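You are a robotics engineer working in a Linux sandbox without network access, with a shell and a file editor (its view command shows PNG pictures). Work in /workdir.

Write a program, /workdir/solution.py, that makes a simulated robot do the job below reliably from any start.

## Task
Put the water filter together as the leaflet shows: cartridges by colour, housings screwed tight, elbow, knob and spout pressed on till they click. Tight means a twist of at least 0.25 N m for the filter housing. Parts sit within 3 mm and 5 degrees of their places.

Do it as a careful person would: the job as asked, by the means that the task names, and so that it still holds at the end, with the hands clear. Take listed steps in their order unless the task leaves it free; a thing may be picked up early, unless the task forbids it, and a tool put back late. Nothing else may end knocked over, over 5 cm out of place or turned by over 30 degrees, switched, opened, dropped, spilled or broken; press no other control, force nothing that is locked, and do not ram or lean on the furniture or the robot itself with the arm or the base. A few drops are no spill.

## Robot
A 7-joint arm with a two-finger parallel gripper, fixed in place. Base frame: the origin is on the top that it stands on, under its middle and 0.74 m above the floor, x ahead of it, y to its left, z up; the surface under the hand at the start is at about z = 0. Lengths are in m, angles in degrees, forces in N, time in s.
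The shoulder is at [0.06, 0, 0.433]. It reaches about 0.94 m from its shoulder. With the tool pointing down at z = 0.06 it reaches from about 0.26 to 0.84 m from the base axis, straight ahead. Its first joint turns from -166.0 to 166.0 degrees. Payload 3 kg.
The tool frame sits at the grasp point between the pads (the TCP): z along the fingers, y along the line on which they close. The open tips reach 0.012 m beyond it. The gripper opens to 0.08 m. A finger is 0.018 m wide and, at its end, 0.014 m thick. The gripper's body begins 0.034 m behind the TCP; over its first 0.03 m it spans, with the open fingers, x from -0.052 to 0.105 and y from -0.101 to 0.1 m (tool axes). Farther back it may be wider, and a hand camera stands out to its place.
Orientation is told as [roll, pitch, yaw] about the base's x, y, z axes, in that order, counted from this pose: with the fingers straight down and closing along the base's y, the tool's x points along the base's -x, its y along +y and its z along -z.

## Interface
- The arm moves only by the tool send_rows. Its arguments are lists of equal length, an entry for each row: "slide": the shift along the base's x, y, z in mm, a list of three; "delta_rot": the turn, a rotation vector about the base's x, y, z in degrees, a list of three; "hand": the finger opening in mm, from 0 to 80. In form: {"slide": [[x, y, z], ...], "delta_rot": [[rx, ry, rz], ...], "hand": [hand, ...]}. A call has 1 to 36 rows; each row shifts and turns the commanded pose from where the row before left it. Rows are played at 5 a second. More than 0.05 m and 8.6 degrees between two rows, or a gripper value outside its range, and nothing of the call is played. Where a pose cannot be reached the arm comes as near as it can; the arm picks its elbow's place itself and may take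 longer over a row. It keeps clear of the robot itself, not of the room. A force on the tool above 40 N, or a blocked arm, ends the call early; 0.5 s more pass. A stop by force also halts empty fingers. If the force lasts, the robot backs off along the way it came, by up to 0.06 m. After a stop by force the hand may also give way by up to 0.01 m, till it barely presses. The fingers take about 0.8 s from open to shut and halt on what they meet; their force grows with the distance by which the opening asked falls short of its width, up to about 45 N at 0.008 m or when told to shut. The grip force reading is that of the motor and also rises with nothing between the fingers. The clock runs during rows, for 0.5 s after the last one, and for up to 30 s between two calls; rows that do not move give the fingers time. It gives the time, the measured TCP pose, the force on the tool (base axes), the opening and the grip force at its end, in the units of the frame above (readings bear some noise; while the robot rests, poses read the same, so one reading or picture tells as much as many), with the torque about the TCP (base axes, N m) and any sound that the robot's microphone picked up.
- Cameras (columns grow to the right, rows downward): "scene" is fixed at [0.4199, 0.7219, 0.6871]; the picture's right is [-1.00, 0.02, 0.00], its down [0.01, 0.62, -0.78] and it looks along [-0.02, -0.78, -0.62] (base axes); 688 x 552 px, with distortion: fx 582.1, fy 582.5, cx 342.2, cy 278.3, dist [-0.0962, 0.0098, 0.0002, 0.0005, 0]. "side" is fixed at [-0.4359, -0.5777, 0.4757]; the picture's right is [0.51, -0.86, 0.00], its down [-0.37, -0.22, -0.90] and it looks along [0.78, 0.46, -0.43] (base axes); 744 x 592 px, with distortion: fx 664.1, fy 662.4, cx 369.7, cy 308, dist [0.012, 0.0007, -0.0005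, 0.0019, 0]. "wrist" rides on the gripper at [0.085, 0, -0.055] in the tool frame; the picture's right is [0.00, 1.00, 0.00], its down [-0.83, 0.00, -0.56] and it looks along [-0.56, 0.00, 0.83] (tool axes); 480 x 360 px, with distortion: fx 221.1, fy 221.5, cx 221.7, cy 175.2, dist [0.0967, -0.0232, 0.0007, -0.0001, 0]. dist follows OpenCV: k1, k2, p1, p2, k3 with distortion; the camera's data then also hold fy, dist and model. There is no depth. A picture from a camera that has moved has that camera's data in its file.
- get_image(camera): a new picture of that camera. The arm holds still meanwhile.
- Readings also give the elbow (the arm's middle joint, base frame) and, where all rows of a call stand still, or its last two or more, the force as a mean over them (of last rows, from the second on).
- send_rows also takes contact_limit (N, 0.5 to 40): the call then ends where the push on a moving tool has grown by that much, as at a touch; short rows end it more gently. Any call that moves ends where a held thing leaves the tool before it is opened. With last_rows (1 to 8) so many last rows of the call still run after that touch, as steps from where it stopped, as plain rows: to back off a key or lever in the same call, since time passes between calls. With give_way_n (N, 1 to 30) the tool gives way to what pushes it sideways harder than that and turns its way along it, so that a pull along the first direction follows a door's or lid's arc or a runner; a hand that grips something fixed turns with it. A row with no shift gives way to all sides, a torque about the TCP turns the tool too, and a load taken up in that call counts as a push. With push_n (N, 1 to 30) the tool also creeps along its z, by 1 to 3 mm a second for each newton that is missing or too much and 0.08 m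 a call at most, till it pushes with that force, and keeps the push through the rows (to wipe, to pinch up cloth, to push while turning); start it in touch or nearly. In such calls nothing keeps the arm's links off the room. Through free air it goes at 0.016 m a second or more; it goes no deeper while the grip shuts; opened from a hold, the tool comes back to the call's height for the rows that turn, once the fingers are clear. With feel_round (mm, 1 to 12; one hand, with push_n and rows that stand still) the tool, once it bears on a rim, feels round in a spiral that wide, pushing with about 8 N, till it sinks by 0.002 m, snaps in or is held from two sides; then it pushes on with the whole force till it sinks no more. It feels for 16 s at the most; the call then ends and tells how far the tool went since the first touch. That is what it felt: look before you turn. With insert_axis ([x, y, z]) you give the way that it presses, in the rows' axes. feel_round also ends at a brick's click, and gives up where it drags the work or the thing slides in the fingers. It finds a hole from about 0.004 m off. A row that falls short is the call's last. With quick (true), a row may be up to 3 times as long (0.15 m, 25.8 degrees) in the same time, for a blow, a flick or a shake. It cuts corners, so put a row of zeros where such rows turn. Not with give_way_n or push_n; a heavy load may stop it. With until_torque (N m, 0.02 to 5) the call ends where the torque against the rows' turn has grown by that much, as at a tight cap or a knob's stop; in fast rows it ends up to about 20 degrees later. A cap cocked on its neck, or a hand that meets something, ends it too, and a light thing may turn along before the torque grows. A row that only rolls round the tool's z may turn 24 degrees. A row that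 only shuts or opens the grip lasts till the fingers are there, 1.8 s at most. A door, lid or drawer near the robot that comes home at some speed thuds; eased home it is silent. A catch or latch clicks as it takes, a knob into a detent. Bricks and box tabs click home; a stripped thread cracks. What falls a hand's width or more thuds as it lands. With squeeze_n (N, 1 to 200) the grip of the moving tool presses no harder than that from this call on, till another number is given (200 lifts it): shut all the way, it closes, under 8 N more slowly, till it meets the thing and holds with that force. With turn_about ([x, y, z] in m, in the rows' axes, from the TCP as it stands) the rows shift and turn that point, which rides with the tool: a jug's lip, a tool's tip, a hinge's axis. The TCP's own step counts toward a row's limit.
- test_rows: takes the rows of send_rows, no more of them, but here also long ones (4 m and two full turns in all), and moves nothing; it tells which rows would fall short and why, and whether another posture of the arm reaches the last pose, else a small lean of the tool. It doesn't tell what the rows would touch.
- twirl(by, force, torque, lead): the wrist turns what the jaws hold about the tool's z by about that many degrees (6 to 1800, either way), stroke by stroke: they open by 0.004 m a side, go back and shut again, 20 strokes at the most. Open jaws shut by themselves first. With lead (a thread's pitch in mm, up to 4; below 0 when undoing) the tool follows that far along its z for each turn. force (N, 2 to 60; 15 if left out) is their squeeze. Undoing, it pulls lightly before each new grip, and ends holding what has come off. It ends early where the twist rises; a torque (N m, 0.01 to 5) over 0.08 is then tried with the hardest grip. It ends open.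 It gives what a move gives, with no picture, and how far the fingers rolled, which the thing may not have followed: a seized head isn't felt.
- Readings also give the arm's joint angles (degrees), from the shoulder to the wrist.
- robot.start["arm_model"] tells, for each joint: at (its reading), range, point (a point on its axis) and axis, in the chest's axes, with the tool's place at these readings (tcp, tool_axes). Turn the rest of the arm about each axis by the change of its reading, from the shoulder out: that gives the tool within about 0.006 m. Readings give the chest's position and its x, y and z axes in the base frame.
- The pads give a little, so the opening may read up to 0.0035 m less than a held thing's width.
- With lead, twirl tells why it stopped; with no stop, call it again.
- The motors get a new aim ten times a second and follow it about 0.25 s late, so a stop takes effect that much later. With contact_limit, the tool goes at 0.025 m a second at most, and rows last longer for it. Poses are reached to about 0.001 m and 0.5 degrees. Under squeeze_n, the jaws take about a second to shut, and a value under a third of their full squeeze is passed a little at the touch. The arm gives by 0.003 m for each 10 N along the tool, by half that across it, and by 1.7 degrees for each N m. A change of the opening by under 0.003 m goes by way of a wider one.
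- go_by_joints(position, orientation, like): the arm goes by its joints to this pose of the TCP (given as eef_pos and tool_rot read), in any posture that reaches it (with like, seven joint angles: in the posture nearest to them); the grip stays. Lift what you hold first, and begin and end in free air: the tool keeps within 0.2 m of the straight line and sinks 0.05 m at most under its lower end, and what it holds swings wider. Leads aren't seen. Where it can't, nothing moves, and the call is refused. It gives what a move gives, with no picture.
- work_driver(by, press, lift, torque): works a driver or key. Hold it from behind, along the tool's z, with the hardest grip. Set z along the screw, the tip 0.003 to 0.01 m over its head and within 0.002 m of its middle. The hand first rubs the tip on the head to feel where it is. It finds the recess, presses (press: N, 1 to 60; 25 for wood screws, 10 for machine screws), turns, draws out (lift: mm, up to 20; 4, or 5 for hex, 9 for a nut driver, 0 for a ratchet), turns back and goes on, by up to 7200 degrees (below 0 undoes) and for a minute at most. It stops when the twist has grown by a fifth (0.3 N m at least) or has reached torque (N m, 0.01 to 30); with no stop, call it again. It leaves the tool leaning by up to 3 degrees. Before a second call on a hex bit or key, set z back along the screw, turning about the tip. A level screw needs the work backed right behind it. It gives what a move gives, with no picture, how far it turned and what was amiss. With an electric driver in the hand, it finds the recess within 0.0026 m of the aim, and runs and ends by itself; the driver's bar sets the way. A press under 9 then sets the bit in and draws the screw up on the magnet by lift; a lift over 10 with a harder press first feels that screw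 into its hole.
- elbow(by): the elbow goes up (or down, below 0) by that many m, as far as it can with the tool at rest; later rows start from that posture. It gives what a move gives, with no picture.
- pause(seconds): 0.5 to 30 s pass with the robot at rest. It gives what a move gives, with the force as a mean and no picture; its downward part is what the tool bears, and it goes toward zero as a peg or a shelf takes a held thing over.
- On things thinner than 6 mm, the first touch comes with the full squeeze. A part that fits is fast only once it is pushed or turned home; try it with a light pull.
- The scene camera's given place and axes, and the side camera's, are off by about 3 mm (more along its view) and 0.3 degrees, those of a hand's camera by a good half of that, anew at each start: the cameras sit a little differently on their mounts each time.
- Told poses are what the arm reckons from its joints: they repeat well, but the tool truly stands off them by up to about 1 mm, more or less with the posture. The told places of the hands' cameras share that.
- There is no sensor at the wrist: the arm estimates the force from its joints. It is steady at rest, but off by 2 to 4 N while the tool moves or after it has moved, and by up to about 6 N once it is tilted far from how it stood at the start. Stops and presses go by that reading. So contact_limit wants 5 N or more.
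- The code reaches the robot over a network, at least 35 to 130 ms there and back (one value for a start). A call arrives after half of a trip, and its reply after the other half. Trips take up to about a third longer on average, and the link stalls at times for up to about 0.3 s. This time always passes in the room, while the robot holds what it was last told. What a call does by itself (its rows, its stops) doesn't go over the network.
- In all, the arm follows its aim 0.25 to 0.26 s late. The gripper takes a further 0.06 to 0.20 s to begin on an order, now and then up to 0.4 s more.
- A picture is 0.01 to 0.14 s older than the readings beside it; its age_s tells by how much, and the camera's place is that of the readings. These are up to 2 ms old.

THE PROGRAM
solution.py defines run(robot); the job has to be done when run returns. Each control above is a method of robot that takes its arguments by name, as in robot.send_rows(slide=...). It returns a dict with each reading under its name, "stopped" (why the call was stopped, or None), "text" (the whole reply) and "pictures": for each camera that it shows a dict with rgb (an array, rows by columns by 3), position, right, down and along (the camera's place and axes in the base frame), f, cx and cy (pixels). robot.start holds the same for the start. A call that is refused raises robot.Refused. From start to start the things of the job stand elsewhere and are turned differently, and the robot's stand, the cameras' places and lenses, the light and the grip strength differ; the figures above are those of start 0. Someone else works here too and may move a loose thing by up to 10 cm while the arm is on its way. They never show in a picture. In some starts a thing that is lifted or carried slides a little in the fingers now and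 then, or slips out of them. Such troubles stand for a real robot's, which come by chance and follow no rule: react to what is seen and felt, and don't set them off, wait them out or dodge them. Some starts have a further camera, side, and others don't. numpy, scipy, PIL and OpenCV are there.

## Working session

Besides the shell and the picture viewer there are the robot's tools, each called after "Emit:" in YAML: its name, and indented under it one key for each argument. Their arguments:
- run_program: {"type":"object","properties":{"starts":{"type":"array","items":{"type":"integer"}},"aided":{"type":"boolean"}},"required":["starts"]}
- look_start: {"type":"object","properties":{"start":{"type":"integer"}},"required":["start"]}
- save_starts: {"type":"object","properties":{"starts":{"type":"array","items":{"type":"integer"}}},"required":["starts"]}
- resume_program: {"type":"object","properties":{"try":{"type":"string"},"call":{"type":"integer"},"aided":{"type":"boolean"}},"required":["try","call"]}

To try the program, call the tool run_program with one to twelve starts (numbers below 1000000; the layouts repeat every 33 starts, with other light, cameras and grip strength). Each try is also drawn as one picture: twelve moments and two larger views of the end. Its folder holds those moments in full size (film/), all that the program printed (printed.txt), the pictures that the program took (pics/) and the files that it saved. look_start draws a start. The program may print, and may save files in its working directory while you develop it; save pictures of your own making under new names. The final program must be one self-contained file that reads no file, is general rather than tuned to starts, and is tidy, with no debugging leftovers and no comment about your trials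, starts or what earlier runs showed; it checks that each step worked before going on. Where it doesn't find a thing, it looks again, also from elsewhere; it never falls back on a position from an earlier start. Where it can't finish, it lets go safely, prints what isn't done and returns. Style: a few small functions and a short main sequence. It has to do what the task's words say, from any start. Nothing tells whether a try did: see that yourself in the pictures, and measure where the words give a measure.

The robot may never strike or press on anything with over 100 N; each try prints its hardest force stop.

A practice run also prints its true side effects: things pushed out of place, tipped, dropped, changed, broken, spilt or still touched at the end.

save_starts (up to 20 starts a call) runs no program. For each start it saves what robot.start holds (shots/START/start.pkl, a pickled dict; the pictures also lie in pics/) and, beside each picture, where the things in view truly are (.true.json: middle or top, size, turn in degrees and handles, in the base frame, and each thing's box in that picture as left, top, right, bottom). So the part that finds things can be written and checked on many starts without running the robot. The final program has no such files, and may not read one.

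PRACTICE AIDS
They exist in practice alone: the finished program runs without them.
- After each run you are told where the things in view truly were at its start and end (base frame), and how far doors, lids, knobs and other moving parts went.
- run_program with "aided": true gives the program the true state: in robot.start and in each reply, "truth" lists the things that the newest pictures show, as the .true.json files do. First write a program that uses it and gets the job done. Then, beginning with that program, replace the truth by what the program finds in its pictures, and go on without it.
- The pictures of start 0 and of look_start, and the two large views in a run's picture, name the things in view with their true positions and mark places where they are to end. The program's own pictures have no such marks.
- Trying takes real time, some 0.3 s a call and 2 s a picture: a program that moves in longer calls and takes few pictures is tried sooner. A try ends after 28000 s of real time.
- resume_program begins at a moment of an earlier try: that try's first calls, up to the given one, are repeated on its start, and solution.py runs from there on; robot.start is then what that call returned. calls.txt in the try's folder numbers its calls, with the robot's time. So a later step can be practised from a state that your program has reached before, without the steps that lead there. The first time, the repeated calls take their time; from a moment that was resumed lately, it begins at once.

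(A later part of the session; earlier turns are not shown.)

```bash
cd /workdir && ls && ls src dev && wc -l src/*.py && cat src/a_*.py src/b_*.py
```

```text
dev
pics
runs
shots
solution.py
src
start0
tmp
dev:
__pycache__
aid.py
aid2.py
b_survey.py
d1.py
ed.py
g1.py
g2.py
g3.py
g4.py
g5.py
g6.py
g7.py
g8.py
kin.py
kin2.py
l1.py
lib.py
m1.pkl
m1.py
m2.py
m3.py
m4.py
meas.py
mk.py
mot.py
mounts.pkl
p1.py
rec.py
sheet.py
show.py
sol.py
t1.py
t2.py
t3.py
vd.py

src:
a_geometry.py
b_parts.py
c_vision.py
d_finding.py
e_reach.py
f_arm.py
g_cell.py
h_survey.py
i_handling.py
j_job.py
  185 src/a_geometry.py
  118 src/b_parts.py
  135 src/c_vision.py
  171 src/d_finding.py
  129 src/e_reach.py
   64 src/f_arm.py
   76 src/g_cell.py
  126 src/h_survey.py
  173 src/i_handling.py
  176 src/j_job.py
 1353 total
"""Puts the water filter together in the order of its leaflet.

Lengths are in mm and angles in degrees. A pose is a 4 x 4 matrix; most helpers
take whole stacks of them, so that many candidates are judged at once.
"""
from dataclasses import dataclass, field
from itertools import product

import cv2
import numpy as np
from scipy import ndimage
from scipy.spatial import ConvexHull
from scipy.spatial.transform import Rotation

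X, Y, Z = np.eye(3)


class Trouble(Exception):
    """A step did not go as it should."""


# ---------------------------------------------------------------- geometry

def shift(vector):
    pose = np.zeros(np.shape(vector)[:-1] + (4, 4)) + np.eye(4)
    pose[..., :3, 3] = vector
    return pose


def turn(axis, angle):
    angle = np.radians(angle)[..., None, None]
    cross = np.zeros((4, 4))
    cross[:3, :3] = np.cross(np.eye(3), axis)
    return np.eye(4) + np.sin(angle) * cross + (1 - np.cos(angle)) * (cross @ cross)


def twist(step):
    """The pose for a shift and a rotation vector, six numbers in all."""
    step = np.asarray(step, float)
    pose = shift(step[..., :3])
    pose[..., :3, :3] = Rotation.from_rotvec(step[..., 3:], degrees=True).as_matrix()
    return pose


def inverse(pose):
    back = shift(-np.einsum("...ji,...j->...i", pose[..., :3, :3], pose[..., :3, 3]))
    back[..., :3, :3] = np.swapaxes(pose[..., :3, :3], -1, -2)
    return back


def apply(pose, points):
    return np.asarray(points, float) @ np.swapaxes(pose[..., :3, :3], -1, -2) + pose[..., None, :3, 3]


def place_of(pose, point=(0, 0, 0)):
    return pose[..., :3, :3] @ np.asarray(point, float) + pose[..., :3, 3]


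def length(vector):
    return np.sqrt(np.einsum("...i,...i->...", vector, vector))


def unit(vector):
    return vector / (length(vector)[..., None] + 1e-9)


def raised(pose, height):
    return shift(np.multiply.outer(height, Z)) @ pose


def withdrawn(tool, way):
    return tool @ shift(np.multiply.outer(way, -Z))


def lean(pose):
    return np.degrees(np.arccos(np.clip(pose[..., 2, 2], -1, 1)))


def heading(vector):
    return np.degrees(np.arctan2(vector[..., 1], vector[..., 0]))


def difference(first, second):
    """The shift and the rotation vector that lead from one pose to another."""
    rotation = Rotation.from_matrix(second[:3, :3] @ first[:3, :3].T)
    return np.r_[place_of(second) - place_of(first), rotation.as_rotvec(degrees=True)]


def grid(*axes):
    return np.stack(np.meshgrid(*axes, indexing="ij"), -1).reshape(-1, len(axes)).astype(float)


def span(reach, step):
    return np.arange(-reach, reach + step / 2, step)


def circle(radius, angles):
    return radius * turn(Z, angles)[..., :3, 0]


class Shape:
    """A solid of cylinders (radius, end, end) and boxes (corner, corner).

    Tubes are cylinders whose rims don't show, glass hides nothing, and lines
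    only show.
    """

    def __init__(self, cylinders=(), tubes=(), glass=(), lines=(), boxes=()):
        solids = [*cylinders, *tubes, *glass]
        self.radius = np.array([r for r, _, _ in solids], float)
        self.start = np.array([a for _, a, _ in solids], float).reshape(-1, 3)
        along = np.array([b for _, _, b in solids], float).reshape(-1, 3) - self.start
        self.axis, self.size = unit(along), length(along)
        self.opaque = (np.arange(len(solids)) < len(solids) - len(glass)) & (self.size > 1)
        self.boxes = np.array(boxes, float).reshape(-1, 2, 3)
        corners = np.vstack([self.start, self.start + along, *self.boxes])
        self.middle = (corners.min(0) + corners.max(0)) / 2
        self.bound = length(corners - self.middle).max() + self.radius.max(initial=0)
        edges = [e for solid in [*solids, *lines] for e in self._sides(*solid)]
        edges += [e for cylinder in cylinders for e in self._rims(*cylinder)]
        self.edges = [np.array(column, float) for column in zip(*edges)]
        self.balls = np.array([(*(start + axis * along), radius)
                               for start, axis, size, radius in zip(self.start, self.axis, self.size, self.radius)
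                               for along in np.arange(min(radius, size) / 2, size, max(radius, 8)) if size > 1]).reshape(-1, 4)
        self.balls[:, 2] = self.balls[:, 2:].max(1)

    @staticmethod
    def _sides(radius, start, end):
        along = np.subtract(end, start)
        count = min(round(length(along) / 3.5), 14)
        return [(start + along * (k + .5) / count, unit(along), side)
                for k in range(count) for side in {radius, -radius}]

    @staticmethod
    def _rims(radius, start, end):
        axis = unit(np.subtract(end, start))
        frame = Rotation.align_vectors([axis], [Z])[0].as_matrix()
        spokes = circle(1, np.linspace(0, 360, 12 + int(radius), endpoint=False)) @ frame.T
        ends = (start, end) if length(np.subtract(end, start)) > 1 else (end,)
        return [(centre + radius * spoke, np.cross(axis, spoke), 0) for centre in ends for spoke in spokes]

    def distance(self, points):
        """How far the points are outside the solid; below 0 inside."""
        axial = points @ self.axis.T - (self.start * self.axis).sum(1)
        square = length(points)[..., None] ** 2 - 2 * points @ self.start.T + length(self.start) ** 2
        rounds = np.stack([np.sqrt(np.abs(square - axial ** 2)) - self.radius,
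                           np.abs(axial - self.size / 2) - self.size / 2], -1)
        blocks = np.maximum(self.boxes[:, 0] - points[..., None, :], points[..., None, :] - self.boxes[:, 1])
        return np.minimum(*[(length(np.maximum(over, 0)) + np.minimum(over.max(-1), 0)).min(-1, initial=1e3)
                            for over in (rounds, blocks)])

    def hides(self, points, eye):
        """Whether something opaque stands between each point and the eye."""
        hidden = np.zeros(points.shape[:-1], bool)
        sight = eye - points
        for low, high in self.boxes[(self.boxes[:, 1] - self.boxes[:, 0]).min(1) > 10]:
            ends = (low + 2 - points) / (sight + 1e-9), (high - 2 - points) / (sight + 1e-9)
            hidden |= np.maximum(np.minimum(*ends).max(-1), 0) < np.minimum(np.maximum(*ends).min(-1), 1)
        for k in np.flatnonzero(self.opaque):
            offset, axis = points - self.start[k], self.axis[k]
            axial, climb = offset @ axis, sight @ axis + 1e-9
            ends = (.4 - axial) / climb, (self.size[k] - .4 - axial) / climb
            first, last = np.maximum(np.minimum(*ends), 0), np.minimum(np.maximum(*ends), 1)
            offset, drift = offset - axial[..., None] * axis, sight - climb[..., None] * axis
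            nearest = np.clip(-(offset * drift).sum(-1) / (length(drift) ** 2 + 1e-9), first, last)
            hidden |= (first < last) & (length(offset + nearest[..., None] * drift) < self.radius[k] - .4)
        return hidden

    def outline(self, eye, every=1):
        """Points of the edges as seen from the eye, their tangents, and which of them show."""
        centres, tangents, radii = (column[::every] for column in self.edges)
        points = centres + radii[:, None] * unit(np.cross(tangents, eye - centres))
        return points, tangents, ~self.hides(points, eye)


def post(radius, low, high, x=0, y=0):
    return radius, (x, y, low), (x, y, high)


def disc(radius, height, x=0, y=0):
    return post(radius, height, height + .1, x, y)


def bent(radius, points):
    return [(radius, a, b) for a, b in zip(points, points[1:])]


# ------------------------------------------------------------------- parts

# Colours as logarithms of red, green and blue, counted from the table's.
WHITE, BLACK = (.1, .1, .1), (-1.15, -1.15, -1.1)
BLUE, YELLOW, ORANGE = (-1.07, -.72, -.2), (-.1, -.27, -1.22), (.1, -.25, -.65)
SPINS, PITCHES = np.arange(0, 360, 10), span(70, 5)
BOSSES = (-86, 0, 86)
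SEAL_RADIUS = 26.25
UPRIGHT = 0, 0


@dataclass(eq=False)
class Kind:
    """What is known of a sort of thing. Its frame stands on its foot."""
    name: str
    shape: Shape
    colour: tuple = None
    patch: tuple = (0, 0)       # radius and height of a circle inside its colour
    ring: tuple = None          # radius and height of the rim it is spotted by
    tumbles: tuple = ()         # (roll, tip) of the ways it may lie on its side
    grips: list = field(default_factory=list)
    halo: Shape = None          # a shell round a shiny thing, where there should be no edges
    floors: tuple = (0, 8)      # heights that it may rest on, the usual one first
    round: bool = True
    count: int = 1
    depth: float = 0            # how far it slides into its seat
    drop: float = 0             # how far above its seat it is let go
    slack: float = 8            # how much wider the fingers open to let go
    clicks: bool = False

    @property
    def tall(self):
        return self.shape.middle[2] > 40


@dataclass(eq=False)
class Thing:
    kind: Kind
    pose: np.ndarray
    likeness: float = 0

    @property
    def shape(self):
        return self.kind.shape

    @property
    def middle(self):
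        return place_of(self.pose, self.shape.middle)


def grips(width, point, spins=None, pitches=PITCHES, aside=0, above=False, handicap=0):
    """Sets of tool poses that hold a part alike, each with the width that it reads and its handicap.

    The pads' middle is at the point, or with above their lowest corner.
    """
    found = []
    for spin, pitch in product([SPINS] if spins is None else np.reshape(spins, (-1, 1)), pitches):
        rise = above * 9.3 * (np.cos(np.radians(pitch)) + abs(np.sin(np.radians(pitch))))
        found.append((shift(point) @ turn(Z, spin) @ shift((0, aside, rise)) @ withdrawn(turn(Y, 180 + pitch), 3), width, handicap))
    return found


def cartridge(name, colour):
    return Kind(name + " cartridge", Shape([post(20, 0, 96), disc(6.8, 96), disc(6.8, -.1)]), colour, (14, 88), (20, 96),
                [(0, 90)], grips(39.5, (0, 0, 78)), depth=16)


BASE = Kind("base", Shape(
    [solid for x in BOSSES for solid in (post(22.7, 32, 47.2, x, 14), post(6.3, 47.2, 62.6, x, 14), disc(6.2, 32, x - 30.6, -38))]
    + [post(12, 32, 53.5, -150, 12), disc(6.5, 53.5, -150, 12), post(12, 32, 53.2, 150, 20), disc(6.5, 53.2, 150, 20),
       post(12.9, 32, 36, 150, -34), post(3.8, 36, 47.4, 150, -34)], boxes=[((-175, -58, 0), (175, 58, 33))]),
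    ring=(22.7, 47.2), grips=grips(45.6, (0, 14, 34.7), (0, 180), span(35, 5), above=True), round=False)
MAT = Kind("mat", Shape(
    [solid for x, y, top in ((72.4, -90, 20.4), (72.4, 0, 20.4), (72.4, 90, 20.4), (128.4, -90, 27))
     for solid in (post(10.2, 8, top, x, y), disc(6.6, top, x, y))] + [post(10.2, 8, 32, 128.1, 105.2)],
    lines=bent(0, [(-41.3, -134.6, 8), (158.3, -134.6, 8), (158.3, 134.6, 8), (-41.3, 134.6, 8), (-41.3, -134.6, 8)]),
    boxes=[((-41.3, -134.6, 0), (158.3, 134.6, 8))]
    + [((-31, y + rail - 2, 8), (31, y + rail + 2, 16)) for y in (-90, 0, 90) for rail in (-17, 17)]), round=False)
SEAL = Kind("seal", Shape(tubes=bent(2.25, circle(SEAL_RADIUS, np.arange(0, 361, 15)) + 2.25 * Z)), BLACK, (SEAL_RADIUS, 2),
            (28.5, 2.25), floors=(16, 8, 0), count=3, drop=19.5, slack=4.5,
            grips=[grip for side in (1, -1) for low, pitches in ((.7, [0]), (-3, span(40, 5)))
                   for grip in grips(4.6, (0, 0, low), None, pitches, side * SEAL_RADIUS, above=True, handicap=20 * (low > 0))])
CARTRIDGES = cartridge("white", WHITE), cartridge("black", BLACK), cartridge("orange", ORANGE)
STOPPER = Kind("stopper", Shape([post(6.6, 0, 10.8), post(15.9, 10.8, 13.3), post(7, 13.3, 24)]), BLUE, (9, 13), None,
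               [(0, 48)], grips(13.4, (0, 0, 14.5), above=True), count=3, depth=10)
HOUSING = Kind("housing", Shape([disc(28.7, 20), disc(23.3, 20), disc(24.7, 127)], tubes=[post(29, 0, 20)], glass=[post(25.7, 20, 127)]),
               WHITE, (27, 20), (23.3, 20), [(0, 91.5)], grips(51.6, (0, 0, 110)), count=3, depth=116)
SCREEN = Kind("screen", Shape([post(5.9, 0, 17), post(10.8, 17, 18.8), post(6.3, 18.8, 28.3), disc(2.8, 28.3)]), YELLOW, (4, 21), None,
              [(0, 74), (0, 114)], grips(12, (0, 0, 19.5), above=True), depth=16)
ELBOW = Kind("elbow", Shape([post(16, 0, 35.3), (7.2, (16, 0, 28.3), (29.6, 0, 28.3)), (7.4, (29.6, 0, 28.3), (33.8, 0, 28.3))]),
             WHITE, (9, 18), (16, 35.3), [(75, 90), (-75, 90)],
             grips(49.3, (9, 0, 27), (90, -90)) + grips(31.6, (0, 0, 24), [s + d for s in (0, 180) for d in (-30, -15, 0, 15, 30)]),
             round=False, depth=21, clicks=True)
KNOB = Kind("knob", Shape([post(13.4, 0, 19.8)]), BLUE, (7, 11), None, [(0, 90)], grips(27, (0, 0, 4), above=True), depth=12, clicks=True)
ARCH = [(37 - 37 * np.cos(angle), 0, 132.5 + 37 * np.sin(angle)) for angle in np.linspace(0, np.pi, 13)]
SPOUT = Kind("spout", Shape([post(9.3, 19, 42)], tubes=[post(5, 0, 19), *bent(4.7, [(0, 0, 42), *ARCH, (74, 0, 122)])]),
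             halo=Shape(glass=bent(7.7, [(0, 0, 50), *ARCH, (74, 0, 122)])),
             grips=grips(9.3, (1, 0, 142), 0, span(50, 5)) + grips(9.3, (1, 0, 142), 180, span(50, 5), handicap=8),
             round=False, depth=18, clicks=True)
LEAFLET = Kind("leaflet", Shape(lines=bent(0, [(0, -210, 200), (0, -210, 0), (0, 210, 0), (0, 210, 200)]),
                                boxes=[((0, -212, -20), (130, 212, 302))]))
WALL = Kind("wall", Shape(lines=bent(0, [(x, 0, 0) for x in span(600, 200)]), boxes=[((-2000, 0, -50), (2000, 300, 2000))]))
STAND = Kind("stand", Shape([post(110, 0, 70), post(35, 100, 1200, -160, 170)], boxes=[((-200, -125, 70), (150, 220, 100))]))
COLUMN = Kind("robot", Shape([post(80, 100, 330, 60), post(125, 330, 520, 60)], boxes=[((-95, -95, 100), (60, 95, 240))]))
PARTS = SPOUT, SEAL, *CARTRIDGES, HOUSING, STOPPER, KNOB, SCREEN, ELBOW

# The leaflet's steps, each with the pose of its part on the base.
STEPS = [*((SEAL, shift((x, 14, 32))) for x in BOSSES),
         *((kind, shift((x, 14, 48))) for kind, x in zip(CARTRIDGES, BOSSES)),
         *((STOPPER, shift((x, 14, 133.5))) for x in BOSSES),
         *((HOUSING, shift((x, 14, 44))) for x in BOSSES),
         (SCREEN, shift((-150, 12, 37.5))),
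         (ELBOW, shift((-150, 12, 45)) @ turn(Z, 90)),
         (KNOB, shift((150, -34, 35.5))),
         (SPOUT, shift((150, 20, 36)) @ turn(Z, -90))]
SPOUT_HOLDER = 128.1, 105.2, 13.5
```

```bash
cd /workdir && cat src/c_*.py src/d_*.py
```

```text
# ------------------------------------------------------------------ seeing

FINGER_CORNERS = np.array([(x, y, z) for x in (-11, 11) for y, z in ((-1, 13.5), (16, 13.5), (31, -15), (31, -50), (3, -50))])


class View:
    """A picture of the wrist camera with its geometry."""

    def __init__(self, picture, tool, opening, mount):
        self.told = shift(np.array(picture["position"]) * 1000)
        axes = np.transpose([picture[name] for name in ("right", "down", "along")])
        self.told[:3, :3] = Rotation.from_matrix(axes).as_matrix()
        self.mount, self.tool = mount, tool
        self.focal = np.array([picture["f"], picture.get("fy", picture["f"])])
        self.centre = np.array([picture["cx"], picture["cy"]])
        self.lens = np.array(picture.get("dist", np.zeros(5)))
        self.rgb = cv2.GaussianBlur(picture["rgb"].astype(np.float32), (0, 0), .7)
        tone = np.log(self.rgb + 6)
        self.tone = tone - np.median(tone[tone.sum(2) >= np.median(tone.sum(2))], 0)
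        self.open = np.zeros(self.rgb.shape[:2], np.float32)
        self.open[4:-18, 4:-4] = 1
        for side in (1, -1):
            corners = self.project(apply(tool, (FINGER_CORNERS + Y * opening / 2) * (1, side, 1)))
            cv2.fillConvexPoly(self.open, cv2.convexHull(corners.astype(np.int32)), 0)
        self.grain = grain_of(self.tone) * self.open[..., None]

    @property
    def pose(self):
        return self.told @ self.mount

    def project(self, points):
        local = apply(inverse(self.pose), points)
        flat = np.clip(local[..., :2] / np.maximum(local[..., 2:], 1), -1.5, 1.5)
        k1, k2, p1, p2, k3 = self.lens
        r2 = np.minimum(length(flat)[..., None] ** 2, 2.5)
        return self.centre + self.focal * (flat * (1 + r2 * (k1 + r2 * (k2 + r2 * k3))) + r2 * (p2, p1)
                                           + 2 * flat * (flat @ (p2, p1))[..., None])

    def rays(self, pixels):
        matrix = np.array([[self.focal[0], 0, self.centre[0]], [0, self.focal[1], self.centre[1]], Z])
        flat = cv2.undistortPoints(pixels.reshape(-1, 1, 2), matrix, self.lens).reshape(-1, 2)
        return unit(np.c_[flat, np.ones(len(flat))] @ self.pose[:3, :3].T)

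    def sees(self, points, others=()):
        """The pixels of the points, and which of them are in sight."""
        pixels = self.project(points)
        shows = sample(self.open, pixels) > .99
        shows[shows] = ~hidden(np.asarray(points)[shows], place_of(self.pose), others)
        return pixels, shows

    def outline(self, shape, poses, others=(), every=1):
        """For a shape in some poses: its edge points, their pixels and normals, and which show."""
        local, tangents, shows = shape.outline(apply(inverse(poses), [place_of(self.pose)]), every)
        pixels, clear = self.sees(apply(poses, local), others)
        along = unit(self.project(apply(poses, local + .1 * tangents)) - pixels)
        return local, pixels, along[..., ::-1] * (1, -1), shows & clear


def hidden(points, eyes, things):
    return np.any([thing.shape.hides(apply(inverse(thing.pose), points), apply(inverse(thing.pose), np.atleast_2d(eyes)))
                   for thing in things], 0)


def sample(image, pixels):
    rows = pixels.astype(np.float32).reshape(len(pixels), -1, 2)
    return cv2.remap(image, rows, None, cv2.INTER_LINEAR).reshape(pixels.shape[:-1] + image.shape[2:])


def grain_of(tone):
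    """The direction of the edge at each pixel as a doubled angle, of length near 1 where it is clear."""
    gx, gy = (cv2.Sobel(tone, -1, *order, scale=1 / 8) for order in ((1, 0), (0, 1)))
    xx, yy, xy = (gx * gx).sum(2), (gy * gy).sum(2), (gx * gy).sum(2)
    return np.dstack([xx - yy, 2 * xy]) / (xx + yy + .07 ** 2)[..., None]


def doubled(normals):
    return np.stack([normals[..., 0] ** 2 - normals[..., 1] ** 2, 2 * normals[..., 0] * normals[..., 1]], -1)


def match(shape, poses, views, others=()):
    """How well the shape's edges agree with the pictures in each pose: 0 for chance, 1 for a full match."""
    if len(poses) > 500:
        return np.concatenate([match(shape, some, views, others) for some in np.array_split(poses, len(poses) // 500 + 1)])
    every = 1 + 2 * (len(shape.edges[0]) // 200) if len(poses) > 100 else 1
    agreement, count = np.zeros(len(poses)), 12
    for view in views:
        _, pixels, normals, shows = view.outline(shape, poses, others, every)
        agreement += ((sample(view.grain, pixels) * doubled(normals)).sum(-1) * shows).sum(-1)
        count += shows.sum(-1)
    return agreement / count


def nearest_edges(view, pixels, normals, reach):
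    """How far along its normal the picture's edge lies from each pixel, and how clear that edge is."""
    steps = span(reach + .75, .25)
    profile = sample(view.rgb, pixels[:, None] + steps[:, None] * normals[:, None])
    slope = length(profile[:, 4:] - profile[:, :-4])
    steps, rows = steps[2:-2], np.arange(len(pixels))
    peaks = (slope[:, 1:-1] > slope[:, :-2]) & (slope[:, 1:-1] >= slope[:, 2:])
    k = (slope[:, 1:-1] * peaks / (1 + (steps[1:-1] / reach) ** 2)).argmax(1) + 1
    before, top, after = slope[rows, k - 1], slope[rows, k], slope[rows, k + 1]
    offsets = steps[k] + np.clip((after - before) / (2 * top - before - after + 1e-6), -1, 1) / 8
    agreement = (sample(view.grain, pixels + offsets[:, None] * normals) * doubled(normals)).sum(-1)
    return offsets, np.maximum(agreement, 0) * peaks.any(1)


def refine(shape, pose, views, spread, axes=None, others=(), mount_spread=None):
    """Fits a pose to the pictures' edges, and with mount_spread the camera's mount as well.

    The spread tells how far the pose may be off along and about the axes, which
    are the base frame's at the shape's middle if none are given.
    """
    axes = shift(place_of(pose, shape.middle)) if axes is None else axes
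    spread = np.r_[spread, np.zeros(6) if mount_spread is None else mount_spread]
    mount, fit = views[0].mount.copy(), np.zeros(12)
    for reach in (4, 3, 2.5, 2, 1.5, 1.5):
        trials = (fit + np.vstack([np.zeros(12), np.eye(12) * .01])) * spread
        poses = axes @ twist(trials[:, :6]) @ inverse(axes) @ pose
        rows = [np.zeros((0, 14))]
        for view in views:
            local, pixels, normals, shows = view.outline(shape, poses[0], others)
            if shows.any():
                seen = view.pose @ inverse(view.told @ mount @ twist(trials[:, 6:])) @ poses
                slopes = ((view.project(apply(seen[1:], local)) - pixels) * normals).sum(-1).T / .01
                rows.append(np.c_[(slopes[shows], *nearest_edges(view, pixels[shows], normals[shows], reach))])
        slopes, offsets, clarity = np.split(np.vstack(rows), [12, 13], 1)
        step = np.zeros(12)
        for scale in (reach / 2, reach / 3, reach / 4):
            weighted = slopes.T * (clarity / (1 + ((offsets - slopes @ step[:, None]) / scale) ** 2)).T
            step = np.linalg.solve(weighted @ slopes + np.eye(12), weighted @ offsets[:, 0] - fit)
        fit += step
        views[0].mount[:] = mount @ twist((fit * spread)[6:])
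    return axes @ twist((fit * spread)[:6]) @ inverse(axes) @ pose


# ----------------------------------------------------------------- finding

def facing(views, point, others=(), count=4):
    """The nearest of the views that have the point in sight."""
    seeing = [view for view in views if view.sees([point], others)[1][0]]
    return sorted(seeing, key=lambda view: length(place_of(view.pose) - point))[:count]


def off_colour(tone, colour):
    miss = tone - colour
    shade = miss.mean(-1, keepdims=True)
    return length(.3 * shade + (miss - shade) / (.45 + length(colour - np.mean(colour))))


def likeness(kind, poses, views, others=()):
    """The match of the edges, less what the colour is off and less stray edges close by."""
    score = match(kind.shape, poses, views, others)
    if kind.halo:
        score -= .7 * match(kind.halo, poses, views, others)
    if kind.colour is None:
        return score
    radius, height = kind.patch
    points = apply(poses, circle(radius, np.arange(0, 360, 60)) + height * Z)
    miss, count = 1e-3, 1e-3
    for view in views:
        pixels, shows = view.sees(points, others)
        miss += (np.clip(off_colour(sample(view.tone, pixels), kind.colour) - .3, 0, .5) * shows).sum(-1)
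        count += shows.sum(-1)
    return score - miss / count


def ring_cue(radius):
    offsets = grid(*[span(2 * round(radius / 2) + 4, 2)] * 2)
    weights = np.exp(-((length(offsets) - radius) / 1.8) ** 2)
    kernel = (doubled(unit(offsets)) * weights[:, None] / weights.sum()).reshape(round(len(offsets) ** .5), -1, 2)

    def cue(tone, shows):
        grain = grain_of(tone) * shows[..., None]
        return sum(cv2.filter2D(grain[..., k], -1, kernel[..., k].T) for k in (0, 1))
    return cue


def blob_cue(colour, radius):
    def cue(tone, shows):
        tint = tone.mean(2) if colour == WHITE else -np.minimum(off_colour(tone, colour), .8)
        ground = cv2.morphologyEx(np.where(shows, tint, 9), cv2.MORPH_OPEN, np.ones((radius + 9, radius + 9)))
        return cv2.GaussianBlur(np.maximum(tint - ground, 0) * shows, (0, 0), radius / 4)
    return cue


def sites(cue, views, region, level, count, others=()):
    """The places in the region (middle, reach), at that level, where the cue is strongest."""
    middle, reach = region
    axis = span(reach, 8)
    points = (grid(axis, axis, [level]) + middle * (1, 1, 0)).reshape(len(axis), -1, 3)
    total, seen = np.zeros((2, 4 * len(axis), 4 * len(axis)))
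    for view in views:
        pixels, shows = view.sees(points, others)
        weights = shows * np.maximum(1 - length(points - place_of(view.pose)) / 900, 0)
        for window in ndimage.find_objects(np.ceil(weights).astype(int)):
            fine = tuple(slice(4 * part.start, 4 * part.stop) for part in window)
            fine_pixels, fine_weights = (cv2.resize(image[window], None, fx=4, fy=4) for image in (pixels, weights))
            total[fine] += cue(sample(view.tone, fine_pixels), fine_weights > 0) * fine_weights
            seen[fine] += fine_weights
    strength = total / (seen + .25)
    peaks = (strength == ndimage.maximum_filter(strength, 9)) & (strength > max(.03, .25 * strength.max()))
    cells = np.argwhere(peaks)[np.argsort(-strength[peaks])[:count]]
    return np.c_[points[0, 0, :2] + 2 * cells - 3, np.zeros(len(cells))]


def climb(kind, poses, views, spread, others=()):
    """The thing that fits the pictures best near any of these poses."""
    dice = np.random.default_rng(0)
    for scale in (1, .6, .35):
        best = poses[np.argsort(-likeness(kind, poses, views))[:12]].repeat(25, 0)
        axes = shift(place_of(best, kind.shape.middle * Z))
        tried = axes @ twist(dice.normal(0, scale, (len(best), 6)) * spread) @ inverse(axes) @ best
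        poses = np.concatenate([best[::25], tried])
    pose = refine(kind.shape, poses[likeness(kind, poses, views, others).argmax()], views, spread, others=others)
    return Thing(kind, pose, likeness(kind, pose[None], views, others)[0])


def best_of(things):
    return max(things, key=lambda thing: thing.likeness, default=None)


def rests(kind, tumbles):
    """The poses round the origin in which a part may stand or lie on the table or the mat."""
    poses = np.concatenate([turn(Z, SPINS if tip or not kind.round else [0]) @ turn(Y, tip) @ turn(Z, roll) for roll, tip in tumbles])
    poses = poses @ shift(-kind.patch[1] * Z)
    rims = np.vstack([kind.shape.outline(1e4 * eye)[0] for eye in (X, Y)])
    poses = raised(poses, -apply(poses, rims)[..., 2].min(1))
    offsets = span(4 * round(kind.shape.bound / 28), 4)
    return (shift(grid(offsets, offsets, kind.floors))[:, None] @ poses).reshape(-1, 4, 4)


def settle(kind, poses, views, others=()):
    """As climb, for a part that most likely rests squarely but may lean on something."""
    square = climb(kind, poses, views, (2.5, 2.5, 0, 0, 0, 5), others)
    if square.likeness > .15:
        leaning = climb(kind, square.pose[None], views, (2, 2, 3, 10, 10, 5), others)
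        if leaning.likeness > square.likeness + .06:
            return leaning
    return square


def sightings(kind, views, region, others, fallen=False):
    """Things of this kind that the views may show in the region, the most likely first."""
    searches = []
    if kind.ring:
        radius, height = kind.ring
        searches += [(ring_cue(radius), floor + height, rests(kind, [UPRIGHT])) for floor in kind.floors[:3 if fallen else 1]]
    if kind.tumbles and (fallen or not kind.tall):
        searches += [(blob_cue(kind.colour, min(kind.patch[0] + 7, 21)), 20, rests(kind, [UPRIGHT, *kind.tumbles]))]
    found = [settle(kind, shift(site) @ poses, seeing, others) for cue, level, poses in searches
             for site in sites(cue, views, region, level, kind.count + 3, others) if (seeing := facing(views, site + 25 * Z, others))]
    return sorted(found, key=lambda thing: -thing.likeness)


def turned_about(kind, places, offsets, views):
    """A large thing that has one of the offsets at one of the places."""
    poses = (turn(Z, np.arange(0, 360, 3))[:, None] @ shift(-np.array(offsets))).reshape(-1, 4, 4)
    return best_of(climb(kind, shift(place * (1, 1, 0)) @ poses, seeing, (2, 2, 0, 0, 0, 1))
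                   for place in places if (seeing := facing(views, place)))


def landmarks(views):
    """Points in space that one view and the next both show."""
    sift, found, points = cv2.SIFT_create(contrastThreshold=.02), [], []
    for view in views:
        keys, looks = sift.detectAndCompute(view.rgb.mean(2).astype(np.uint8), view.open.astype(np.uint8))
        if keys:
            found.append((place_of(view.pose), view.rays(np.array([key.pt for key in keys])), looks))
    for (eye, rays, looks), (next_eye, next_rays, next_looks) in zip(found, found[1:]):
        for pair in cv2.BFMatcher(crossCheck=True).match(looks, next_looks):
            ray, next_ray = rays[pair.queryIdx], next_rays[pair.trainIdx]
            normal = np.cross(ray, next_ray)
            way = np.cross(next_eye - eye, next_ray) @ normal / (normal @ normal + 1e-9)
            if way > 0 and abs(unit(normal) @ (next_eye - eye)) < 3:
                points.append(eye + way * ray)
    return np.reshape(points, (-1, 3))


def find_leaflet(views):
    """The plane, leaning back by 30 degrees, that holds most of the landmarks above the table."""
    points = landmarks(views)
    points = points[(points[:, 2] > 20) & (points[:, 2] < 300)]
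    if len(points) < 20:
        return None
    frames = turn(Z, np.arange(360)) @ turn(Y, 30)
    local = apply(inverse(frames), points)
    members = np.abs(local[:, ::3, None, 0] - local[:, None, :, 0]) < 4
    frame, anchor = np.unravel_index(members.sum(2).argmax(), members.shape[:2])
    middle = place_of(frames[frame], np.median(local[frame][members[frame, anchor]], 0))
    foot = middle - frames[frame, :3, 2] * middle[2] / frames[frame, 2, 2]
    return climb(LEAFLET, shift(foot) @ frames[frame] @ shift(np.outer(span(90, 2), Y)), views, (1.5, 1.5, 0, 0, 0, .5))


def find_wall(views, mat, others):
    """The wall rises behind the table's far edge, which runs along the mat."""
    poses = mat.pose @ shift(np.outer(np.arange(300, 700, 2), Y))
    scores = match(WALL.shape, poses, views, others)
    return Thing(WALL, poses[np.argmax(scores > .5 * scores.max())], scores.max())


def find_spout(views, mat, others):
    poses = mat.pose @ shift(SPOUT_HOLDER) @ turn(Z, np.arange(0, 360, 2)) @ turn(Y, 2)
    seeing = [view for view in views if view.sees(apply(poses[0], [(0, 0, 40), (0, 0, 150)]))[1].any()]
    return climb(SPOUT, poses, seeing, (1, 1, .5, .7, .7, 2), others)
```

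```bash
cd /workdir && cat src/e_*.py src/f_*.py src/g_*.py
```

```text
# ---------------------------------------------------------------- reaching

SHOULDER, UPPER_ARM, FOREARM, WRIST = np.array([(60, 0, 433), (82.5, 0, 316), (-82.5, 0, 384), (88, 0, -207)])
LOWEST, HIGHEST = np.array([(-164, -99, -164, 32, -164, -33, -209), (164, 99, 164, 174, 164, 179, 119)])
CAMERA = shift((85, 0, -55)) @ turn(Y, -34)
BLOCKED = 100       # costs from here on mean that it can't be done

# Balls (x, y, z, radius) that fill a finger, the rest of the hand and the forearm.
FINGER_BALLS = np.array([(x, y, 12.3, 0) for x in (-9, 9) for y in (0, 13)]
                        + [(-2, 7, 4.5, 7), (2, 7, 4.5, 7), (0, 9.5, -8, 9), (0, 16, -23, 10)])
HAND_BALLS = np.array([(0, y, -56, 23) for y in span(82, 20.5)] + [(0, y, -92, 33) for y in span(70, 28)]
                      + [(x, y, z, 14) for x in (80, 95) for y in (-5, 5) for z in (-58, -76)]
                      + [(50, 0, -72, 18), (-42, 0, -57, 16), (-42, 0, -75, 16), (-62, 0, -127, 30), (0, 0, -148, 54), (0, 0, -205, 60)])
ARM_BALLS = np.array([(0, 0, 0, 80), (-82, 0, 100, 70), (-82, 0, 200, 75), (-82, 0, 300, 85), (-82, 0, 384, 85)])


def finger_balls(opening):
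    return np.vstack([(FINGER_BALLS + (0, opening / 2, 0, 0)) * (1, side, 1, 1) for side in (1, -1)])


def forearm_and_tool(joints):
    q = np.moveaxis(joints, -1, 0)
    forearm = shift(SHOULDER) @ turn(Z, q[0]) @ turn(Y, q[1]) @ turn(Z, q[2]) @ shift(UPPER_ARM) @ turn(Y, q[3])
    wrist = forearm @ shift(FOREARM) @ turn(Z, q[4]) @ turn(Y, q[5] - 180)
    return forearm, wrist @ shift(WRIST) @ turn(Z, -q[6]) @ turn(Y, 180)


def joints_for(tool, roll):
    """The joint angles that reach a pose with the last joint at roll; nan where there are none."""
    wrist = tool @ turn(Y, 180) @ turn(Z, roll) @ shift(-WRIST)
    way = -place_of(inverse(wrist), SHOULDER)
    upper, fore = length(UPPER_ARM), length(FOREARM)
    with np.errstate(invalid="ignore"):
        bend = np.degrees(np.arccos((length(way) ** 2 - upper ** 2 - fore ** 2) / (2 * upper * fore))
                          + np.arcsin(UPPER_ARM[0] / upper) - np.arcsin(FOREARM[0] / fore))
        bent_way = place_of(turn(Y, -bend), UPPER_ARM) + FOREARM
        nod = np.degrees(np.arctan2(-way[..., 0], way[..., 2]) - np.arccos(bent_way[..., 2] / length(way[..., ::2])))
    swing = heading((turn(Y, nod)[..., :3, :3] @ way[..., None])[..., 0] * bent_way[..., :1] * (1, -1, 1))
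    shoulder = wrist @ turn(Y, -nod) @ turn(Z, -swing) @ turn(Y, -bend)
    side = np.where(shoulder[..., 2, :1] > 0, -1, 1)
    return np.stack(np.broadcast_arrays(heading(side * shoulder[..., :3, 2]), side[..., 0] * lean(shoulder),
                                        heading(side * shoulder[..., 2, :2] * (-1, 1)), bend, swing, (nod + 270) % 360 - 90, roll), -1)


def postures(tools):
    """For each row of tool poses: the least strain with which the arm passes them, and its joint angles."""
    joints = joints_for(tools[:, None], np.arange(LOWEST[6] + 4, HIGHEST[6], 6.)[:, None])
    margin = np.minimum(joints - LOWEST, HIGHEST - joints)
    strain = (np.where(margin > 1.5, 3 * np.exp(-np.abs(margin) / 5), BLOCKED).sum(-1)
              + np.nan_to_num((joints[..., 2] / 60) ** 2 + (joints[..., 4] / 70) ** 2)).max(-1)
    return strain.min(1), joints[np.arange(len(tools)), strain.argmin(1)]


def gaps(poses, balls, things, floor=0):
    """How far each of the balls, carried in each of the poses, stays from the table and the things."""
    centres = apply(poses, balls[:, :3])
    radii = np.broadcast_to(balls[:, 3], centres.shape[:-1])
    gap = centres[..., 2] - radii - floor
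    for thing in things:
        near = length(centres - thing.middle) < thing.shape.bound + radii + 40
        gap[near] = np.minimum(gap[near], thing.shape.distance(apply(inverse(thing.pose), centres[near])) - radii[near])
    return gap


def crowding(poses, balls, things, least, comfort, floor=0):
    gap = gaps(poses, balls, things, floor).min(-1, initial=1e3)
    return np.where(gap < least, BLOCKED + least - gap, 4 * np.exp((least - np.maximum(gap, least)) / comfort))


def arm_crowding(joints, things):
    return crowding(forearm_and_tool(joints)[0], ARM_BALLS, [thing for thing in things if thing.kind is not COLUMN], 2, 14)


def way_in(tools):
    """The open hand comes and goes along its fingers."""
    return withdrawn(tools[..., None, :, :], [0, 12, 30, 55, 85])


def way_out(tools, rise):
    """With a part, the hand first rises and then backs away."""
    return withdrawn(raised(tools[..., None, :, :], [rise / 2, rise, rise, rise]), [0, 0, 35, 70])


def effort(tools, opening, things, rise=0, load=np.zeros((0, 4)), held=np.eye(4)):
    """The cost of working at each tool pose, and the joint angles where the way in and the way out end.

    The load is the balls of a part, and held its pose in the hand.
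    """
    cost, ends = np.full(len(tools), 1. * BLOCKED), np.zeros((len(tools), 2, 7))
    come, leave = way_in(tools), way_out(tools, rise)
    crowd = (crowding(come, finger_balls(opening), things, .3, 2).max(1)
             + crowding(np.concatenate([come, leave], 1), HAND_BALLS, things, 3, 8).max(1))
    free = crowd < BLOCKED
    if free.any():
        crowd += crowding(leave[:, 2:] @ held[..., None, :, :], load, things, 2, 5).max(1)
        strain, joints = postures(np.stack([come[:, -1], leave[:, -1], tools], 1)[free])
        cost[free] = crowd[free] + strain + arm_crowding(np.nan_to_num(joints), things).max(1) + ((180 - lean(tools[free])) / 45) ** 2
        ends[free] = joints[:, :2]
    return cost, ends


def heights_over(joints):
    """Postures above this one, with the tool turned alike, and last the folded arm."""
    lifts = np.array([(0, -a, 0, -b, 0, a + b, 0) for a in (0, 10, 22, 40) for b in (0, 14, 32)])
    folded = heading(place_of(forearm_and_tool(joints)[1]) - SHOULDER), -25, 0, 135, 0, 70, joints[6]
    return np.vstack([joints, np.clip(joints + lifts[1:], LOWEST + 8, HIGHEST - 8), folded])


def leg_costs(starts, ends, balls, things):
    """The cost of going straight by the joints from each start to each end."""
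    change = ends - starts[:, None]
    size = np.abs(change * (1, 1, 1, 1, .6, .6, .3)).max(-1)
    shares = np.linspace(0, 1, 2 + int(size.max() / 3))[1:]
    joints = starts[:, None, None] + change[:, :, None] * shares[:, None]
    crowd = crowding(forearm_and_tool(joints)[1], balls, things, 2, 14) + arm_crowding(joints, things)
    return (size > 0) * (.3 + size / 60 + 3 * crowd.max(-1) + crowd.mean(-1) * size / 8)


def route(start, goal, balls, things):
    """The postures to pass on the way to the goal."""
    ups, downs = heights_over(start), heights_over(goal)
    cost = (leg_costs(start[None], ups, balls, things).T + leg_costs(ups, downs, balls, things)
            + leg_costs(downs, goal[None], balls, things).T)
    up, down = np.unravel_index(cost.argmin(), cost.shape)
    if cost[up, down] > 3 * BLOCKED:
        raise Trouble("there is no free way for the arm")
    return [ups[up]] * bool(up) + [downs[down]] * bool(down) + [goal]


# ------------------------------------------------------------------ moving

class Arm:
    """The robot's controls in mm, with its latest readings."""

    def __init__(self, robot):
        self.robot, self.opening, self.mount, self.clicks = robot, 80, np.eye(4), 0
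        self.read(robot.start)

    def read(self, reply):
        self.tool = shift(np.array(reply["eef_pos"]) * 1000)
        self.tool[:3, :3] = Rotation.from_euler("xyz", reply["tool_rot"], degrees=True).as_matrix() * (-1, 1, -1)
        self.joints, self.width = np.array(reply["joint angles"]), reply["gripper_width"] * 1000
        self.push, self.stopped, self.text = reply["contact_force"][2], reply["stopped"], reply["text"]
        self.clicks += "snap" in self.text

    def call(self, control, **arguments):
        try:
            self.read(getattr(self.robot, control)(**arguments))
        except self.robot.Refused as refusal:
            raise Trouble(f"{control} was refused: {refusal}") from None

    def as_rows(self, steps):
        steps = np.array(steps, float)
        return dict(slide=steps[:, :3].tolist(), delta_rot=steps[:, 3:].tolist(), hand=[float(self.opening)] * len(steps))

    def grip(self, opening):
        if opening != self.opening:
            self.opening = opening
            self.nudge((0, 0, 0))

    def nudge(self, vector):
        self.call("send_rows", **self.as_rows([(*vector, 0, 0, 0)]))

    def slide(self, goal, pace=20, **limits):
        """Goes straight to the goal, by the pace in each row."""
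        way = difference(self.tool, goal)
        count = int(np.clip(np.ceil(max(length(way[:3]) / pace, length(way[3:]) / 6)), 1, 36))
        self.call("send_rows", **self.as_rows([way / count] * count), **limits)

    def glide(self, goal, pace=20, **limits):
        """As slide, where nothing should be in the way."""
        self.slide(goal, pace, **limits)
        if length(difference(self.tool, goal)[:3]) > 4:
            raise Trouble(f"the hand fell short: {self.stopped}")

    def can_pass(self, poses):
        steps = [difference(a, b) for a, b in zip([self.tool, *poses], poses)]
        return "every row is in reach" in self.robot.test_rows(**self.as_rows(steps))["text"]

    def hop(self, goal):
        """Goes straight by the joints, in stages short enough for the robot to accept."""
        count = int(np.ceil((np.abs(goal - self.joints) * (1, 1, 1, 1, 1, 1, .3)).max() / 50 - .02))
        for joints in np.linspace(self.joints, goal, count + 1)[1:]:
            tool = forearm_and_tool(joints)[1]
            angles = Rotation.from_matrix(tool[:3, :3] * (-1, 1, -1)).as_euler("xyz", degrees=True)
            self.call("go_by_joints", position=(place_of(tool) / 1000).tolist(), orientation=angles.tolist(), like=joints.tolist())
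            if self.stopped:
                raise Trouble(f"the arm was stopped: {self.stopped}")

    def view(self):
        return View(self.robot.get_image(camera="wrist")["pictures"]["wrist"], self.tool, self.width, self.mount)


class Cell:
    """What stands where, and the arm's moves and looks among it."""

    def __init__(self, robot):
        self.arm = Arm(robot)
        self.room = [Thing(STAND, np.eye(4)), Thing(COLUMN, np.eye(4))]
        self.base = self.mat = self.held = None     # the held thing's pose is told in the tool's frame
        self.loose, self.fitted = [], []            # the fitted things' poses are told in the base's frame
        self.focus = None                           # the thing being worked on, where it last stood
        self.balked = []                            # tool poses that the arm would not take

    def things(self, *but):
        fitted = [Thing(thing.kind, self.base.pose @ thing.pose) for thing in self.fitted]
        return [thing for thing in (*self.room, self.mat, self.base, *self.loose, *fitted) if thing and thing not in but]

    def misses(self, kind):
        return sum(thing.kind is kind for thing in (*self.fitted, *self.loose, self.held) if thing) < kind.count

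    def take(self, thing):
        self.held = Thing(thing.kind, inverse(self.arm.tool) @ thing.pose)
        if thing is self.base:
            self.base = None
        else:
            self.loose.remove(thing)

    def leave(self):
        thing, self.held = Thing(self.held.kind, self.arm.tool @ self.held.pose), None
        if thing.kind is BASE:
            self.base = thing
        else:
            self.loose.append(thing)
        self.focus = thing
        return thing

    def load(self):
        """The balls of the held thing in the tool's frame."""
        if not self.held:
            return np.zeros((0, 4))
        return np.c_[apply(self.held.pose, self.held.shape.balls[:, :3]), self.held.shape.balls[:, 3]]

    def hand(self):
        return np.vstack([finger_balls(self.arm.width), HAND_BALLS, self.load()])

    def travel(self, goal):
        for joints in route(self.arm.joints, goal, self.hand(), self.things()):
            self.arm.hop(joints)

    def look_at(self, point, distance, earlier=()):
        """A view of the point from about that far, from another side than the earlier views."""
        if not self.held:
            self.arm.grip(80)
        yaw, slant, far = grid(np.arange(0, 360, 20), (-10, 12, 25, 38, 52), np.array([1, 1.3, 1.7, 2.2]) * distance).T
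        cameras = shift(point) @ turn(Z, yaw) @ withdrawn(turn(Y, 180 - slant), far)
        tools, eyes = cameras @ inverse(CAMERA), place_of(cameras)
        things, unknown = self.things(), 180 * any(kind.tall and self.misses(kind) for kind in PARTS)
        cost, joints = postures(tools[:, None])
        joints = np.nan_to_num(joints[:, 0])
        cost += (crowding(tools, self.hand(), things, 20, 15) + crowding(tools, self.hand(), [], 10, 5, unknown)
                 + arm_crowding(joints, things) + np.abs(joints - self.arm.joints).max(1) / 70 + 6 * far / distance + ((slant - 30) / 20) ** 2)
        blockers = [thing for thing in things if thing.shape.distance(apply(inverse(thing.pose), [point]))[0] > 3]
        for spot in point + circle(12, (0, 120, 240)) + 5 * Z:
            cost += 4 * hidden(np.tile(spot, (len(eyes), 1)), eyes, blockers)
        for view in earlier:
            cost += 8 * np.exp(-(length(unit(eyes - point) - unit(place_of(view.pose) - point)) / .45) ** 2)
        if cost.min() > BLOCKED:
            raise Trouble("there is no place to look from")
        self.travel(joints[cost.argmin()])
        return self.arm.view()

    def inspect(self, points, distance=210):
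        views = []
        for point in points:
            views.append(self.look_at(point, distance, views))
        return views
```

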